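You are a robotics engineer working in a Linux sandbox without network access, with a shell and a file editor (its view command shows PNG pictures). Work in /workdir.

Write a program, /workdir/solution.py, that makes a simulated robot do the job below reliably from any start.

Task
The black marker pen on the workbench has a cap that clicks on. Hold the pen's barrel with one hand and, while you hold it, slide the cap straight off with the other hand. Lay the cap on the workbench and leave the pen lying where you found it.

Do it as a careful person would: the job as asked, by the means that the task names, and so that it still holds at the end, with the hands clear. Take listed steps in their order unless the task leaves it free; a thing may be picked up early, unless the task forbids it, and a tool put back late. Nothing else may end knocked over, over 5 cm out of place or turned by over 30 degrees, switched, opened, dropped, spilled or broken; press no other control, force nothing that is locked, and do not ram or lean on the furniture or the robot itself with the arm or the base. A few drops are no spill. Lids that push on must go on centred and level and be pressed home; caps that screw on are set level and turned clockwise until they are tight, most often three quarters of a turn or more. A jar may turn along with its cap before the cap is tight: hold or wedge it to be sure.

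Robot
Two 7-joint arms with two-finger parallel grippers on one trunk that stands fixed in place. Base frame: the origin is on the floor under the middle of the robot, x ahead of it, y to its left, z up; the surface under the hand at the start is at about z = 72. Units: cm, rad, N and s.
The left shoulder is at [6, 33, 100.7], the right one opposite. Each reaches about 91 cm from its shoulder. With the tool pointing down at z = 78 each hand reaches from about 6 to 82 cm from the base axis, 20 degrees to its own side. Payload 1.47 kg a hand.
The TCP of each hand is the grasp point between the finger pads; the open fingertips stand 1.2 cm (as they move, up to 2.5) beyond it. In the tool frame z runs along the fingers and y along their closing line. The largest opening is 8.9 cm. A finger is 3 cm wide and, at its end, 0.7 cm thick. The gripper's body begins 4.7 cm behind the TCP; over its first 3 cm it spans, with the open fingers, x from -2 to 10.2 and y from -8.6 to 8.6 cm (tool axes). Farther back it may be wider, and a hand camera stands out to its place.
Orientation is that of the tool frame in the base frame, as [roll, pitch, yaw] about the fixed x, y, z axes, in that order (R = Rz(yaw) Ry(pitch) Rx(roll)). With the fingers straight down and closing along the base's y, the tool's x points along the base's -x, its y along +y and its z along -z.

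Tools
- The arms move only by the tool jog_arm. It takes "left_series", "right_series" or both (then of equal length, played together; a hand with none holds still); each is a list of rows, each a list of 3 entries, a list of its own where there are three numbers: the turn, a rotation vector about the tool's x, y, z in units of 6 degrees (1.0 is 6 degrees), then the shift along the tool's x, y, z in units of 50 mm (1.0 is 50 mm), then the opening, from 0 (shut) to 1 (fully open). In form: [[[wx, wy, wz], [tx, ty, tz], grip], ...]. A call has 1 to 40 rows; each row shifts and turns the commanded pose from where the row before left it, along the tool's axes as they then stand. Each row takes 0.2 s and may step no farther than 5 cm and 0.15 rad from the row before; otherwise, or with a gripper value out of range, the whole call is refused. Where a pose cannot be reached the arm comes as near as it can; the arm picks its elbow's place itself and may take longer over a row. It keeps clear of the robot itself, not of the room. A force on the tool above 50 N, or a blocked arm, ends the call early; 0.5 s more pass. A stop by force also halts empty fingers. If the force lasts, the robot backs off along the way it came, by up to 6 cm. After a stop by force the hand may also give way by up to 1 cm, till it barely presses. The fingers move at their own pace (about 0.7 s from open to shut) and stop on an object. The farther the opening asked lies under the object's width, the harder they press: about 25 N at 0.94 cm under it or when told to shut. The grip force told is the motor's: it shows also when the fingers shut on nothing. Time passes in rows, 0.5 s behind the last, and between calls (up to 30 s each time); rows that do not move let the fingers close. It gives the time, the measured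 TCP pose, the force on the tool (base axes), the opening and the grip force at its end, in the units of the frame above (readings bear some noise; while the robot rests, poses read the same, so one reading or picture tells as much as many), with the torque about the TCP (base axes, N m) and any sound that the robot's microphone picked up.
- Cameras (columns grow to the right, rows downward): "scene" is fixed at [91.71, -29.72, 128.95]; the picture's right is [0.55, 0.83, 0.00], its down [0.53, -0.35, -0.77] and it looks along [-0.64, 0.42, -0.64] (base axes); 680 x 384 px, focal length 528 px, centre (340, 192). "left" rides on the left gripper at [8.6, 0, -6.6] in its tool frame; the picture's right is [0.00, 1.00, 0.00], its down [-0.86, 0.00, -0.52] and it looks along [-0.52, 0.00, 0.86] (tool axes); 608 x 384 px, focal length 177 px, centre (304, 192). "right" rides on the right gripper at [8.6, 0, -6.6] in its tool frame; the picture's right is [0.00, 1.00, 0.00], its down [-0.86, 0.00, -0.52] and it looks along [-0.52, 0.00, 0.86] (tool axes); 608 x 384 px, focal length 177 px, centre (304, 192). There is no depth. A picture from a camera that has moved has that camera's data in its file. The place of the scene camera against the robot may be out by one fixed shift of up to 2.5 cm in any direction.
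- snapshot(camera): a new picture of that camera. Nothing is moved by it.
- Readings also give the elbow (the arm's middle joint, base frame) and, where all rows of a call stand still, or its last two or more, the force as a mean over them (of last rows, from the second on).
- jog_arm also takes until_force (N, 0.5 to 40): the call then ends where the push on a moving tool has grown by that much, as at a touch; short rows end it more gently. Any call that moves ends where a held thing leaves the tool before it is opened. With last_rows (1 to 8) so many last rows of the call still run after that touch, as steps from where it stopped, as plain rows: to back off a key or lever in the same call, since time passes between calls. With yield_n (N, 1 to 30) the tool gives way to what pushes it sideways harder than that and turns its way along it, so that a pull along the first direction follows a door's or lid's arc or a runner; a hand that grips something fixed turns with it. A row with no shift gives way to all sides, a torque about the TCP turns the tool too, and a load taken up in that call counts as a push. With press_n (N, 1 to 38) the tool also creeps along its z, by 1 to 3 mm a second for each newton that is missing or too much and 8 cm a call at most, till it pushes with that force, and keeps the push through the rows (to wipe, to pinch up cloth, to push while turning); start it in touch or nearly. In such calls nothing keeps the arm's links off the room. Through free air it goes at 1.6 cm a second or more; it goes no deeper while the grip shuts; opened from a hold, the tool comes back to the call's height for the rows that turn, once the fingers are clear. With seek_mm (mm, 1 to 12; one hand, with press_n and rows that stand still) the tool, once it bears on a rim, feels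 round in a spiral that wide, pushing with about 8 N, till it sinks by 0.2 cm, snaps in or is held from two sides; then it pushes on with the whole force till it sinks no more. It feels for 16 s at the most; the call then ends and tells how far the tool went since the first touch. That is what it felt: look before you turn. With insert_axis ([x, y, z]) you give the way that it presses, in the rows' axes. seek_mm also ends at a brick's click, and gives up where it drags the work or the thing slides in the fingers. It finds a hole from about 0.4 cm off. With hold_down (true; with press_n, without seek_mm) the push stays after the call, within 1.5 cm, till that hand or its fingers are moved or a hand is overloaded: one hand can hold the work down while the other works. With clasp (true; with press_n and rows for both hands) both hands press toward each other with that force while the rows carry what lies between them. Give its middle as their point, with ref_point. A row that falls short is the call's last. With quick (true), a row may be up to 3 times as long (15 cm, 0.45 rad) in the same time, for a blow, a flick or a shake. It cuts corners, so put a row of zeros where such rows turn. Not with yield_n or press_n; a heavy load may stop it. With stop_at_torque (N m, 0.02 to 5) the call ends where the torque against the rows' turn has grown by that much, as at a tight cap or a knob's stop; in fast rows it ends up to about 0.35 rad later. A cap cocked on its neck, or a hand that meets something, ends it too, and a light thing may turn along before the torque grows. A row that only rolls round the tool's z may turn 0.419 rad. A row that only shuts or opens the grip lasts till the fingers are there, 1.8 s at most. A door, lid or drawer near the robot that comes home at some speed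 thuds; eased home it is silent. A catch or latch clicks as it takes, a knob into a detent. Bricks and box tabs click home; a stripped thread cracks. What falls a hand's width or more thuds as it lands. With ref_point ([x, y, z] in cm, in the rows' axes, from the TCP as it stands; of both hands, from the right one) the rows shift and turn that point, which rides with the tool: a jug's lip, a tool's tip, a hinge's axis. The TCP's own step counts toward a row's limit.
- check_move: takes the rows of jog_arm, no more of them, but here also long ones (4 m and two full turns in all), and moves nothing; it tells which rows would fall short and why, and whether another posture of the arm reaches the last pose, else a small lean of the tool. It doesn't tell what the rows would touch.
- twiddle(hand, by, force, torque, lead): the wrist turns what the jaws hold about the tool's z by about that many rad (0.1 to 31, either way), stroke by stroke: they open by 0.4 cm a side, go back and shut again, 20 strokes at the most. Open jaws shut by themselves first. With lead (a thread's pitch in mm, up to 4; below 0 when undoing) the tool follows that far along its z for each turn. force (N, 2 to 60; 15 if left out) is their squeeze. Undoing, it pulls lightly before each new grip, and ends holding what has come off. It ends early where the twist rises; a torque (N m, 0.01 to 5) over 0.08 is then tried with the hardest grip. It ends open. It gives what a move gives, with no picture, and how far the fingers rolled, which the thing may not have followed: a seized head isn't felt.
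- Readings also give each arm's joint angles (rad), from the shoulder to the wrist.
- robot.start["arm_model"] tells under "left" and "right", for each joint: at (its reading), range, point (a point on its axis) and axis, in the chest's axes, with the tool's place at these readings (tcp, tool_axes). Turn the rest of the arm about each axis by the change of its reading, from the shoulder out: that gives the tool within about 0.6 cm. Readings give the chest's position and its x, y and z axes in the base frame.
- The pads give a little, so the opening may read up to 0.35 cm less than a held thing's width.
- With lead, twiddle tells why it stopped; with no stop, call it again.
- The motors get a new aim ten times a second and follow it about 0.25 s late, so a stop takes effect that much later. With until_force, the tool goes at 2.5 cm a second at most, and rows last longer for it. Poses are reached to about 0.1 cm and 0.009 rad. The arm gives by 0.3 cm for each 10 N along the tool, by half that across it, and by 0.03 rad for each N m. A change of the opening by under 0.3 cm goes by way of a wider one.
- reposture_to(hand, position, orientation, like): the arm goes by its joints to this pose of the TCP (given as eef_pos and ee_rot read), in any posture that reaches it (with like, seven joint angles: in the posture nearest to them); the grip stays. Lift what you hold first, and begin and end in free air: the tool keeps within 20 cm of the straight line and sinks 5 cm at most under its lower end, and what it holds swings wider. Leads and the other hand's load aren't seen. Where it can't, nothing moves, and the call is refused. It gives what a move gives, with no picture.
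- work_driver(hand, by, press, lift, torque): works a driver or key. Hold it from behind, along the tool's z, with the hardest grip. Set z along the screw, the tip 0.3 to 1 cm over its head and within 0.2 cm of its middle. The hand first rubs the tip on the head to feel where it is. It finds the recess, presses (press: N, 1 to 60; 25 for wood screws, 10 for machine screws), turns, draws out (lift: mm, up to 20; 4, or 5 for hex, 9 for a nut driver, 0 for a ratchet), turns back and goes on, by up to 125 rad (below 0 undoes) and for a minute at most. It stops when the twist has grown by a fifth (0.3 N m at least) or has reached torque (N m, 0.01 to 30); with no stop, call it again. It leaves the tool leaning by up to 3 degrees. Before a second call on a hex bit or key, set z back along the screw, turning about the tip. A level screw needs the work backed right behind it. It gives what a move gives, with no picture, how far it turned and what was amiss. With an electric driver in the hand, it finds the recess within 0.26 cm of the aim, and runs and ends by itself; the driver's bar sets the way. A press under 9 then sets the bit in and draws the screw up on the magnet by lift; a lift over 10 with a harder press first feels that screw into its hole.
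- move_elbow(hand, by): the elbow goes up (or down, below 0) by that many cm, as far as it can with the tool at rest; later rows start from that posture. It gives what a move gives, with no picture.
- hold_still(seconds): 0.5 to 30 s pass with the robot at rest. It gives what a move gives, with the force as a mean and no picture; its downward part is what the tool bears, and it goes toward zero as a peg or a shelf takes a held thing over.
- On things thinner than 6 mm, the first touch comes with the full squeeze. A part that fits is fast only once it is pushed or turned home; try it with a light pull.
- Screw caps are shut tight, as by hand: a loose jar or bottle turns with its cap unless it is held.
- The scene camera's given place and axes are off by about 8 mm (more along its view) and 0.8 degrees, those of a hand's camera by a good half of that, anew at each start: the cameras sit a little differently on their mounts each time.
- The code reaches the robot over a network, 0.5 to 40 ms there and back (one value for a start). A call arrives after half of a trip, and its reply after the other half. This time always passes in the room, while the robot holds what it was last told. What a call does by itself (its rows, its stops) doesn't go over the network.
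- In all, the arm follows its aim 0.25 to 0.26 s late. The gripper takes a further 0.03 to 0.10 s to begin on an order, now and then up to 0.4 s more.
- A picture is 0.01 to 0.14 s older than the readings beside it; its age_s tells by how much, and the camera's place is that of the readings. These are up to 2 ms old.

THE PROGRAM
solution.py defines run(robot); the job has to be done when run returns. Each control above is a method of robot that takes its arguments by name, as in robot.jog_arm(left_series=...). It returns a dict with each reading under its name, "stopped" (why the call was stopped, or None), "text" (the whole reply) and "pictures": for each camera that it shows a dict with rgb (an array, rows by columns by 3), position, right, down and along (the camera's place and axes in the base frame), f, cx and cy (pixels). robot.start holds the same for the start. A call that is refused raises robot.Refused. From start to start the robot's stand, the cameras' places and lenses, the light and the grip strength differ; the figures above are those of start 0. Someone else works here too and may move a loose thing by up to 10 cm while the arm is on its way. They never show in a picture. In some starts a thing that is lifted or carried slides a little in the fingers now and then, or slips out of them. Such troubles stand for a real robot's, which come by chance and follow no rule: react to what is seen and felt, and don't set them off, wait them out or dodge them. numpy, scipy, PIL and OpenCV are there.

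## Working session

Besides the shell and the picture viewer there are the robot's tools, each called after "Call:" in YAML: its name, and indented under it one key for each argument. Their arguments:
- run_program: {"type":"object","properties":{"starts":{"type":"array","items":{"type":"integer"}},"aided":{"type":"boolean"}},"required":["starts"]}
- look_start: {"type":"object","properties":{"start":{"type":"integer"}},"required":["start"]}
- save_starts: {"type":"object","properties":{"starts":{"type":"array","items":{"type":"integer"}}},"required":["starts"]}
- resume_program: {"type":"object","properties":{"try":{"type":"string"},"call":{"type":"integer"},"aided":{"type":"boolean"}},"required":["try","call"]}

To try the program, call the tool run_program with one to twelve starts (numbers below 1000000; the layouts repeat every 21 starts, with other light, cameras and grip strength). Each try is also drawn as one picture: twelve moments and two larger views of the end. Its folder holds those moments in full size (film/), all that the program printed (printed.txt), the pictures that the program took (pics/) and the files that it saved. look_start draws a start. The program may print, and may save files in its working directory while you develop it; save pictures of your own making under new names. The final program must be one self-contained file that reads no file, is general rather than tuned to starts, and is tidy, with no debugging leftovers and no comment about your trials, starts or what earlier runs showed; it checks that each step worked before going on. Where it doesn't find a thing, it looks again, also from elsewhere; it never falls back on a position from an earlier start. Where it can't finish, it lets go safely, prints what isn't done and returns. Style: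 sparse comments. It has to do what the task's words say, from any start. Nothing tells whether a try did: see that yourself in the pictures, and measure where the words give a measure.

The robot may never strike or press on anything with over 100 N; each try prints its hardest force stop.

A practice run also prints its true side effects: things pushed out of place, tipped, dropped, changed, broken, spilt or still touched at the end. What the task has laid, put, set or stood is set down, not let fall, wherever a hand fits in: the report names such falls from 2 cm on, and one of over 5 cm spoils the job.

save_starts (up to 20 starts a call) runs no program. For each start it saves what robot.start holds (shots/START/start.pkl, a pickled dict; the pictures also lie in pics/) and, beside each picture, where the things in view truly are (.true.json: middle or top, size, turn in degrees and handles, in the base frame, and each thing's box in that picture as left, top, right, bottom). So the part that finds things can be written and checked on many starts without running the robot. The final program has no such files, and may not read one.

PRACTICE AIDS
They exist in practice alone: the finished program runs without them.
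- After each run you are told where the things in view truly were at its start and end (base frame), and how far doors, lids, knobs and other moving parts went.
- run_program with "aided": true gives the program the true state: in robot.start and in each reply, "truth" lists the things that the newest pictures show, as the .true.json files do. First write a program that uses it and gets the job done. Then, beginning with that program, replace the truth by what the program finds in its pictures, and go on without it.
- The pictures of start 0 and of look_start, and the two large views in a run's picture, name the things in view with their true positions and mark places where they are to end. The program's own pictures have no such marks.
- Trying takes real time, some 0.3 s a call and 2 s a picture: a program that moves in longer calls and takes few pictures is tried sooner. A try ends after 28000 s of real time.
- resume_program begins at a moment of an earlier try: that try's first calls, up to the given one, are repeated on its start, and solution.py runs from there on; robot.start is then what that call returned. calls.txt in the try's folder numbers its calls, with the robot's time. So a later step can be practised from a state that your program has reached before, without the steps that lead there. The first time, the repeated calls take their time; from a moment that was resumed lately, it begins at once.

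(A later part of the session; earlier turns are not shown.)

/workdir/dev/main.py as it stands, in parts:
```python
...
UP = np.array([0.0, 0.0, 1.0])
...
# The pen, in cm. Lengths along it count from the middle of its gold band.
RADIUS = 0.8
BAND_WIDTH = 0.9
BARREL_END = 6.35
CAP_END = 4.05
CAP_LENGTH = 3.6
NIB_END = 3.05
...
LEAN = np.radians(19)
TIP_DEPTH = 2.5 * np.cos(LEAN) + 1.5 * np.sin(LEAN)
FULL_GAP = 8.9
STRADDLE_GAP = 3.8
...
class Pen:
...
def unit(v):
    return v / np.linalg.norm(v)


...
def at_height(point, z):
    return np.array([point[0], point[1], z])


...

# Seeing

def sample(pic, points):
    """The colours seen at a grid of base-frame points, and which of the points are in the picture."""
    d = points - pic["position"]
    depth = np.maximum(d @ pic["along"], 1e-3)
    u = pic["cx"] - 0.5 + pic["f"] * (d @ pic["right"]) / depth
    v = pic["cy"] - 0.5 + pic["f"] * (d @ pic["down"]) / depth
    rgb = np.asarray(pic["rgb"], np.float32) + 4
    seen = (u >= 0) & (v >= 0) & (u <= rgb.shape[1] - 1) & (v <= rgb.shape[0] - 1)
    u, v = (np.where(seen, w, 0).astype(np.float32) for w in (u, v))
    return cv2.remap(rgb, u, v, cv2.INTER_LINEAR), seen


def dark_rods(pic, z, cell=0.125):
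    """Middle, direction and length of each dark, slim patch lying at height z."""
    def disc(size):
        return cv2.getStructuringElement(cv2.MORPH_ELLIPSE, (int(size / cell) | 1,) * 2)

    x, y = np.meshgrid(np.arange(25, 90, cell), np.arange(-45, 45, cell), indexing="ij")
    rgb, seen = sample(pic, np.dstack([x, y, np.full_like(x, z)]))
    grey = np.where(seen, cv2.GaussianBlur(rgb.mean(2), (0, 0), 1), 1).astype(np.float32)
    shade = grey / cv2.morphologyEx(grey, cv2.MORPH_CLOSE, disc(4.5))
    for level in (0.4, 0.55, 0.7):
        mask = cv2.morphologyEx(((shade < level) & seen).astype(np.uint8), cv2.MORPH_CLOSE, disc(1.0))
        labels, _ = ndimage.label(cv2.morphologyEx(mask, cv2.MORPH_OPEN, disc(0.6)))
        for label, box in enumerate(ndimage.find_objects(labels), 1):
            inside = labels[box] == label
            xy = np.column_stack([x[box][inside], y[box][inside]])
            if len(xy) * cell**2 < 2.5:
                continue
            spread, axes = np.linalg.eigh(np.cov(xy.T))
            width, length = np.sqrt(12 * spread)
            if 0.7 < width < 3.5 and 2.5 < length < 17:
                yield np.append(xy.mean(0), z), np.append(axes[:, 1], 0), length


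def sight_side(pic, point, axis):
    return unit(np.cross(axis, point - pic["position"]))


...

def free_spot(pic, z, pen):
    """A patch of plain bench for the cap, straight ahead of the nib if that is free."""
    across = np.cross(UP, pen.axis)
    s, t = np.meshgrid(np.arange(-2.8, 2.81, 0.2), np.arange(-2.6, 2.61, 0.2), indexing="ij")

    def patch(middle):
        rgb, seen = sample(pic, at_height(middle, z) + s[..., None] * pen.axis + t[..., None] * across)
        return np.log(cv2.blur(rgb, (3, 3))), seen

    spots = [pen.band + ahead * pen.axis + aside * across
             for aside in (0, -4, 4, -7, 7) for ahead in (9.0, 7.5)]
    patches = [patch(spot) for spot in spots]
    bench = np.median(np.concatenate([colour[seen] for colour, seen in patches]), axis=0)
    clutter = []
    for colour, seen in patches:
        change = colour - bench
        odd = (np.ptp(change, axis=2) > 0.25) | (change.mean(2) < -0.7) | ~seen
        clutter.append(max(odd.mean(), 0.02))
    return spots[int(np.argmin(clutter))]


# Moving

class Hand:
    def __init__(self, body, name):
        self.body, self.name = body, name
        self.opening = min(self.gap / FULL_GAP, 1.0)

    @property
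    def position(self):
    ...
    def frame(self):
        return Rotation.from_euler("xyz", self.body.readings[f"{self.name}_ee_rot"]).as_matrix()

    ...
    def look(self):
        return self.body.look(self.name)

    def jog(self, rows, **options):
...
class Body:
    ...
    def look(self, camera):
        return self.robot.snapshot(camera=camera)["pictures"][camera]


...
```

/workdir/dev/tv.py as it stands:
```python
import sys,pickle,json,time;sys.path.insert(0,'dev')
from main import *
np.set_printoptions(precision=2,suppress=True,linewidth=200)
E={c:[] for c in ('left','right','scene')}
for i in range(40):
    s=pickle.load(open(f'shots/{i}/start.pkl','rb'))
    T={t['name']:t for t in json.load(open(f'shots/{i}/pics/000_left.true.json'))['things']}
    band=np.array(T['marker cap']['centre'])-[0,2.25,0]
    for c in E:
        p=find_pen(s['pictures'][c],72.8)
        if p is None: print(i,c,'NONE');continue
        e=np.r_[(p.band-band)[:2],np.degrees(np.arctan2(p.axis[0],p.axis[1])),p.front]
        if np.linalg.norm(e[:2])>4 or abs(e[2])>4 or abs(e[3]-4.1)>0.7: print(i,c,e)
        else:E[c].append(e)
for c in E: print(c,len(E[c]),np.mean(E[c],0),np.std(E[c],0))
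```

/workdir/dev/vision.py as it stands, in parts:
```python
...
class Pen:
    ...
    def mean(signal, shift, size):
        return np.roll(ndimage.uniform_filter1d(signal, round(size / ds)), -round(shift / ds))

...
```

View /workdir/dev/t.png

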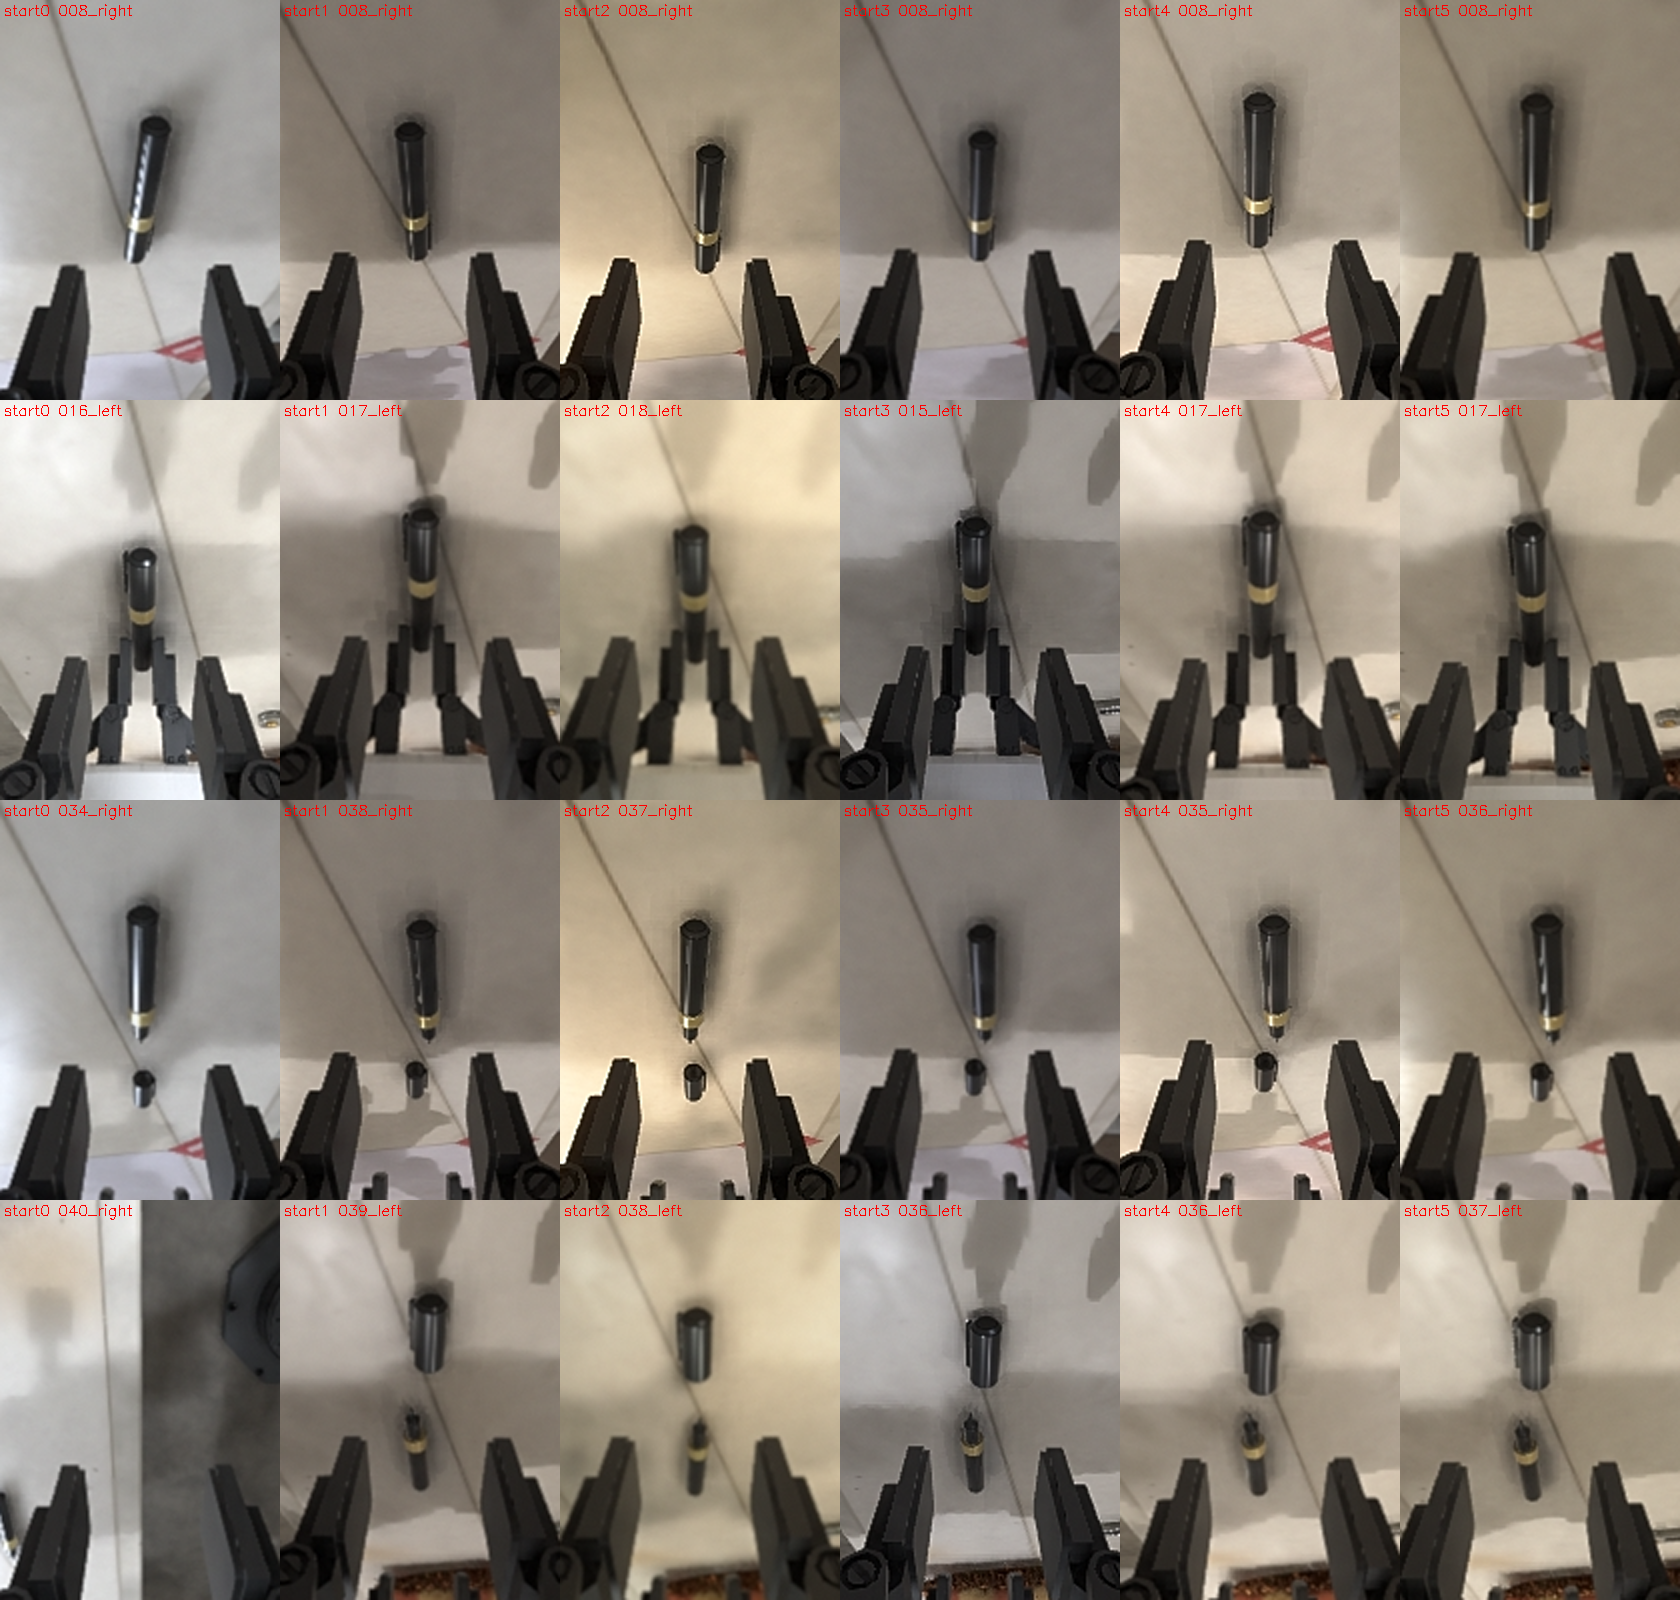

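```bash
cd /workdir; python - <<'E'
s=open('dev/main.py').read()
a=s.index('# Seeing'); b=s.index('# Moving')
see='''# Seeing

def project(pic, points):
    d = points - pic["position"]
    depth = np.maximum(d @ pic["along"], 1e-3)
    return (pic["cx"] - 0.5 + pic["f"] * (d @ pic["right"]) / depth,
            pic["cy"] - 0.5 + pic["f"] * (d @ pic["down"]) / depth)


def sample(pic, points):
    """The colours seen at a grid of base-frame points, and which of the points are in the picture."""
    rgb = np.asarray(pic["rgb"], np.float32) + 4
    u, v = project(pic, points)
    seen = (u >= 0) & (v >= 0) & (u <= rgb.shape[1] - 1) & (v <= rgb.shape[0] - 1)
    u, v = (np.where(seen, w, 0).astype(np.float32) for w in (u, v))
    return cv2.remap(rgb, u, v, cv2.INTER_LINEAR), seen


def camera_error(pic, tips):
    """The shift of a hand camera that puts its two fingertips where the picture shows them, or None."""
    grey = np.asarray(pic["rgb"], np.float32).mean(2)
    misses = []
    for u, v in zip(*project(pic, tips)):
        left, top = round(u) - 28, round(v) - 25
        window = grey[top:top + 60, left:left + 57]
        labels, count = ndimage.label(ndimage.binary_opening(window < 0.5 * np.median(window[:12]), np.ones((3, 3))))
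        if not count:
            return None
        rows, columns = np.nonzero(labels == 1 + np.bincount(labels.ravel())[1:].argmax())
        edge = columns[rows < rows.min() + 3]
        if rows.min() == 0 or rows.max() < 59 or not 5 < np.ptp(edge) < 18:
            return None
        misses.append(np.array([left + edge.mean() - u, top + rows.min() - 0.5 - v]))
    if np.any(abs(misses[0] - misses[1]) > (10, 3)):
        return None
    du, dv = np.mean(misses, axis=0)
    ray = tips.mean(0) - pic["position"]
    shift = -(du * pic["right"] + dv * pic["down"]) * (ray @ pic["along"]) / pic["f"]
    return shift - (shift @ unit(ray)) * unit(ray)


def dark_rods(pic, z, cell=0.125):
    """Middle, direction and length of each dark, slim patch lying at height z."""
    def disc(size):
        return cv2.getStructuringElement(cv2.MORPH_ELLIPSE, (int(size / cell) | 1,) * 2)

    x, y = np.meshgrid(np.arange(25, 90, cell), np.arange(-45, 45, cell), indexing="ij")
    rgb, seen = sample(pic, np.dstack([x, y, np.full_like(x, z)]))
    grey = np.where(seen, cv2.GaussianBlur(rgb.mean(2), (0, 0), 1), 1).astype(np.float32)
    shade = grey / cv2.morphologyEx(grey, cv2.MORPH_CLOSE, disc(4.5))
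    for level in (0.4, 0.55, 0.7):
        mask = cv2.morphologyEx(((shade < level) & seen).astype(np.uint8), cv2.MORPH_CLOSE, disc(1.0))
        labels, _ = ndimage.label(cv2.morphologyEx(mask, cv2.MORPH_OPEN, disc(0.6)))
        for label, box in enumerate(ndimage.find_objects(labels), 1):
            inside = labels[box] == label
            xy = np.column_stack([x[box][inside], y[box][inside]])
            if len(xy) * cell**2 < 2.5:
                continue
            spread, axes = np.linalg.eigh(np.cov(xy.T))
            width, length = np.sqrt(12 * spread)
            if 0.7 < width < 3.5 and 2.5 < length < 17:
                yield np.append(xy.mean(0), z), np.append(axes[:, 1], 0), length


def sight_side(pic, point, axis):
    return unit(np.cross(axis, point - pic["position"]))


def strip(pic, origin, axis, s, t):
    """The picture straightened along a line: rows at s along it, columns at t across the line of sight."""
    return sample(pic, origin + s[:, None, None] * axis + t[None, :, None] * sight_side(pic, origin, axis))


def without_glints(grey, step):
    return ndimage.grey_opening(grey, size=(1, round(0.8 / step) | 1))


def slant(pic, point, axis):
    """How far along its axis the pen's near surface seems shifted in this picture."""
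    d = point - pic["position"]
    return RADIUS * (d @ axis) / np.linalg.norm(np.cross(d, axis))


def centre_line(pic, origin, axis, start, end, step=0.04):
    """Shift and turn a rough line so that from start to end it runs midway between the pen's outlines."""
    stations = np.linspace(start, end, 9)
    s = (stations[:, None] + np.linspace(-0.3, 0.3, 7)).ravel()
    t = np.arange(-2.4, 2.401, step)
    r = round(RADIUS / step)
    for _ in range(3):
        grey = strip(pic, origin, axis, s, t)[0].mean(2).reshape(len(stations), -1, len(t)).mean(1)
        edge = ndimage.gaussian_filter1d(np.log(without_glints(grey, step)), 0.12 / step, axis=1, order=1)
        paired = np.sqrt(np.clip(-edge[:, :-2 * r], 0, None) * np.clip(edge[:, 2 * r:], 0, None))
        offset, strength = t[r:-r][paired.argmax(1)], paired.max(1) + 1e-6
        weight = strength
        for _ in range(4):
            slope, shift = np.polyfit(stations, offset, 1, w=weight)
            weight = strength / (1 + ((offset - shift - slope * stations) / 0.15) ** 2)
        across = np.cross(UP, axis)
        across /= across @ sight_side(pic, origin, axis)
        origin, axis = origin + shift * across, unit(axis + np.clip(slope, -0.3, 0.3) * across)
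    return origin, axis


def profile(pic, origin, axis, s, step=0.1):
    """Darkness and yellowness along a line, against the bench on both sides of it."""
    t = np.arange(-2.0, 2.001, step)
    rgb, seen = strip(pic, origin, axis, s, t)
    grey = rgb.mean(2)
    bench = (grey[:, t < -1.4].mean(1) + grey[:, t > 1.4].mean(1)) / 2
    dark = 1 - np.median(without_glints(grey, step)[:, abs(t) < 0.55], axis=1) / bench
    tint = np.log(rgb[..., :2].mean(2) + 20) - np.log(rgb[..., 2] + 20)
    yellow = tint[:, abs(t) < 0.55].mean(1) - np.median(tint[:, abs(t) > 1.4])
    seen = seen.all(1)
    return np.where(seen, np.maximum(dark, 0), 0), np.where(seen, yellow, 0)


def band_on_line(pic, origin, axis, span, step=0.05):
    """A gold band between black near the origin: its place, how clear it is, and the black behind and ahead."""
    def window(signal, shift, size=BAND_WIDTH):
        return np.roll(ndimage.uniform_filter1d(signal, round(size / step)), -round(shift / step))

    s = np.arange(-span - 9, span + 9, step)
    dark, yellow = profile(pic, origin, axis, s)
    gold = yellow - 0.5 * dark
    flanks = np.minimum(window(dark, -1.2), window(dark, 1.2))
    contrast = window(gold, 0) - np.maximum(window(gold, -1.2), window(gold, 1.2))
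    contrast[(flanks < 0.2) | (abs(s) > span) | (window(yellow, 0) < 0.02)] = 0
    k = contrast.argmax()
    if contrast[k] < 0.2:
        return None
    place = s[k] - slant(pic, origin + s[k] * axis, axis)
    reach = []
    for way in (-1, 1):
        run = k + way * np.arange(round(0.9 / step), round(8.9 / step))
        light = run[dark[run] < 0.6 * np.median(dark[run[:round(1 / step)]])]
        end = s[light[0] if len(light) else run[-1]]
        reach.append(abs(end - place) - 0.8 * abs(slant(pic, origin + end * axis, axis)))
    return origin + place * axis, contrast[k] + flanks[k], reach[0], reach[1]


def find_pen(pic, z, expected=None):
    """The best match for the pen, with or without its cap, in a picture, or None."""
    guesses = [(at_height(expected.band, z), expected.axis)] if expected else []
    for middle, axis, length in dark_rods(pic, z):
        half = max(length / 2 - 0.8, 0.8)
        middle, axis = centre_line(pic, middle, axis, -half, half)
        found = band_on_line(pic, middle, axis, half + 3)
        if found:
            guesses += [(found[0], axis), (found[0], -axis)]
    best, best_score = None, 0.5
    for band, axis in guesses:
        band, axis = centre_line(pic, band, axis, 0.9 - BARREL_END, -BAND_WIDTH)
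        found = band_on_line(pic, band, axis, 2.0)
        if found is None:
            continue
        band, score, back, front = found
        if abs(back - BARREL_END) > 1.0 or not 1.0 < front < CAP_END + CAP_LENGTH:
            continue
        score -= 0.1 * abs(back - BARREL_END)
        if expected:
            score += 0.1 * (axis @ expected.axis)
        if score > best_score:
            best, best_score = Pen(band, axis, front), score
    return best


def find_cap(pic, z, pen):
    """The middle of a loose cap that lies near the pen but apart from it, or None."""
    nib = pen.band + NIB_END * pen.axis
    s = np.arange(-4.0, 4.01, 0.1)
    for middle, axis, length in dark_rods(pic, z):
        from_nib = middle - nib
        from_pen = from_nib - np.clip(from_nib @ pen.axis, -NIB_END - BARREL_END, 0) * pen.axis
        if length > CAP_LENGTH + 2.5 or not 1.6 < np.linalg.norm(from_pen[:2]) < 12:
            continue
        middle, axis = centre_line(pic, middle, axis, -1.0, 1.0)
        dark, _ = profile(pic, middle, axis, s)
        if dark[abs(s) < 1.2].min() > 0.4 and max(dark[s < 0].min(), dark[s > 0].min()) < 0.25:
            return middle
    return None


'''
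fs=s[s.index('def free_spot'):b]
s=s[:a]+see+fs+s[b:]
s=s.replace("RADIUS = 0.8\n","RADIUS = 0.76\n")
s=s.replace('''        self.opening = min(self.gap / FULL_GAP, 1.0)
''','''        self.opening = min(self.gap / FULL_GAP, 1.0)
        self.camera_errors = []
''')
s=s.replace('''        return self.body.look(self.name)
''','''        """A picture whose camera's place is corrected by where it has shown the fingertips."""
        pic = self.body.look(self.name)
        if abs(self.gap - STRADDLE_GAP) < 0.3:
            half = (self.gap + TIP_THICKNESS) / 2
            tips = self.position + np.array([[TIP_X, -half, TIP_Z], [TIP_X, half, TIP_Z]]) @ self.frame.T
            error = camera_error(pic, tips)
            if error is not None:
                self.camera_errors.append(self.frame.T @ error)
        if not self.camera_errors:
            return pic
        return {**pic, "position": pic["position"] + self.frame @ np.median(self.camera_errors, axis=0)}
''')
s=s.replace('''TIP_DEPTH = 2.5 * np.cos(LEAN) + 1.5 * np.sin(LEAN)
''','''TIP_X, TIP_Z, TIP_THICKNESS = 1.5, 2.48, 0.7  # the fingertip's corner on the camera's side, in the tool frame
TIP_DEPTH = TIP_Z * np.cos(LEAN) + TIP_X * np.sin(LEAN)
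''')
open('dev/main.py','w').write(s)
E
python dev/tv.py
cat > dev/tc.py <<'E'
import sys,glob,json,re;sys.path.insert(0,'dev')
from main import *
np.set_printoptions(precision=2,suppress=True,linewidth=200)
def load(f):
    j=json.load(open(f[:-4]+'.json'));p={k:(np.array(v) if isinstance(v,list) else v) for k,v in j.items()};p['rgb']=cv2.imread(f)[:,:,::-1];return p
for d in sorted(glob.glob('runs/005*')):
    tr=[eval(l.split('TRUTH')[1]) for l in open(d+'/printed.txt') if 'TRUTH' in l]
    fs=[f for f in sorted(glob.glob(d+'/pics/*.png')) if '/000_' not in f]
    for f,T in list(zip(fs,tr))[:4]:
        p=load(f);C=np.c_[p['right'],p['down'],p['along']];Ct=np.array([[0,1,0],[-.856,0,-.5169],[-.5169,0,.856]]).T
        R=C@Ct.T;tcp=p['position']-R@[8.6,0,-6.6]
        e=camera_error(p,tcp+np.array([[1.5,-2.25,2.48],[1.5,2.25,2.48]])@R.T)
        band=np.array(T['pen'][0])+[0,1.65,0]
        out=[]
        for q in (p,{**p,'position':p['position']+(e if e is not None else 0)}):
            pen=find_pen(q,72.78);r=band_on_line(q,band,np.array([0,1.,0]),2)
            out.append((None if pen is None else np.r_[(pen.band-band)[:2],np.degrees(np.arctan2(*pen.axis[:2])),pen.front], None if r is None else round(r[0][1]-band[1],2)))
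        print(f[9:],None if e is None else R.T@e,*out[0],'|',*out[1],find_cap(q,72.8,Pen(band,np.array([0,1.,0]),2)))
E
python dev/tc.py
```

```text
3 scene [-0.52 -0.6   0.19  3.15]
17 right [-0.46 -0.69  5.56  3.97]
21 scene [-0.63  0.54  5.07  4.55]
24 right [-0.24 -0.24  6.69  3.88]
26 scene [-2.97  1.9   2.19  1.66]
34 left NONE
38 right [-0.63 -0.08 -4.28  3.71]
left 39 [-0.05  0.12  0.59  4.22] [0.43 0.43 1.23 0.18]
right 37 [-0.04 -0.26  1.15  4.06] [0.37 0.51 0.66 0.09]
scene 37 [-0.92  0.13  0.94  4.22] [1.09 1.26 1.05 0.12]
start0/pics/008_right.png [ 0.48 -0.2   0.38] [-0.22  0.43  1.13  4.34] 0.33 | [ 0.08 -0.59  1.66  4.14] -0.62 None
start0/pics/016_left.png [ 0.28 -0.05  0.22] None -0.23 | None 0.32 None
start0/pics/034_right.png [ 0.48 -0.2   0.38] [-0.16  0.48  1.61  1.72] None | [-0.02 -0.57  1.08  1.76] -0.45 [59.22 11.59 72.8 ]
start0/pics/040_right.png None [-0.6   0.29  0.86  1.06] 0.86 | [-0.6   0.29  0.86  1.06] 0.86 None
start1/pics/008_right.png [0.16 0.22 0.12] [-0.06 -0.53  0.16  4.01] -0.56 | [-0.3  -0.84  0.47  4.  ] -0.82 None
start1/pics/017_left.png [-0.22 -0.23 -0.17] [0.24 0.96 7.4  4.37] 0.94 | None 0.54 [44.77 -4.68 72.8 ]
start1/pics/038_right.png [0.15 0.22 0.12] None -0.32 | None -0.67 None
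start1/pics/039_left.png [-0.22 -0.24 -0.17] None 1.21 | None 0.76 None
start2/pics/008_right.png [0.31 0.31 0.24] [0.43 0.14 1.44 4.12] 0.09 | [ 0.1  -0.55  1.29  4.02] -0.61 None
start2/pics/018_left.png [-0.22  0.16 -0.17] None 0.91 | None 0.46 None
start2/pics/037_right.png [0.31 0.3  0.24] [0.49 0.15 5.34 1.82] None | [ 0.15 -0.5   6.99  1.77] -0.5 [55.95 10.96 72.8 ]
start2/pics/038_left.png [-0.22  0.15 -0.18] [-0.06  1.24  5.23  1.46] 1.08 | [0.14 0.68 6.49 1.47] 0.53 [55.78 12.65 72.8 ]
start3/pics/008_right.png [0.1  0.23 0.08] None -0.64 | None -0.85 None
start3/pics/015_left.png [ 0.   -0.14  0.  ] None 0.41 | None 0.46 None
start3/pics/035_right.png [0.1  0.23 0.08] None -0.47 | None -0.72 [60.44  9.87 72.8 ]
start3/pics/036_left.png [ 0.   -0.17  0.  ] [-0.06  0.88 -2.09  1.29] 0.73 | [-0.21  0.92 -2.    1.24] 0.78 [60.25 11.54 72.8 ]
start4/pics/008_right.png [-0.17 -0.41 -0.13] [-0.77 -0.92 -1.24  3.75] -0.88 | [-0.37 -0.57 -1.49  3.76] -0.58 [54.85 10.42 72.8 ]
start4/pics/017_left.png [ 0.31 -0.25  0.24] None -0.14 | None 0.46 [44.04 -6.36 72.8 ]
start4/pics/035_right.png [-0.17 -0.43 -0.14] [-0.48 -0.96  0.03  1.86] None | [-0.06 -0.6  -0.23  1.87] -0.5 [49.9   9.79 72.8 ]
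start4/pics/036_left.png [ 0.31 -0.25  0.24] [0.24 0.03 0.49 1.48] -0.14 | [0.06 0.79 0.91 1.33] 0.66 [49.91 11.24 72.8 ]
start5/pics/008_right.png [ 0.18 -0.12  0.14] [-0.18 -0.5   1.38  4.14] -0.46 | [-0.27 -0.87  1.39  4.09] -0.9 None
start5/pics/017_left.png None [-0.21 -0.12  2.37  4.67] -0.1 | [-0.21 -0.12  2.37  4.67] -0.1 [59.78 -7.56 72.8 ]
start5/pics/036_right.png [ 0.18 -0.12  0.14] [-0.31 -0.41 -1.48  1.77] -0.37 | [-0.19 -0.83 -1.46  1.77] -0.72 [55.01 10.54 72.8 ]
start5/pics/037_left.png [0.38 0.36 0.3 ] [-0.47 -0.19 -1.44  1.54] -0.1 | [-0.03  0.75 -1.3   1.44] 0.65 [55.22 12.32 72.8 ]
```

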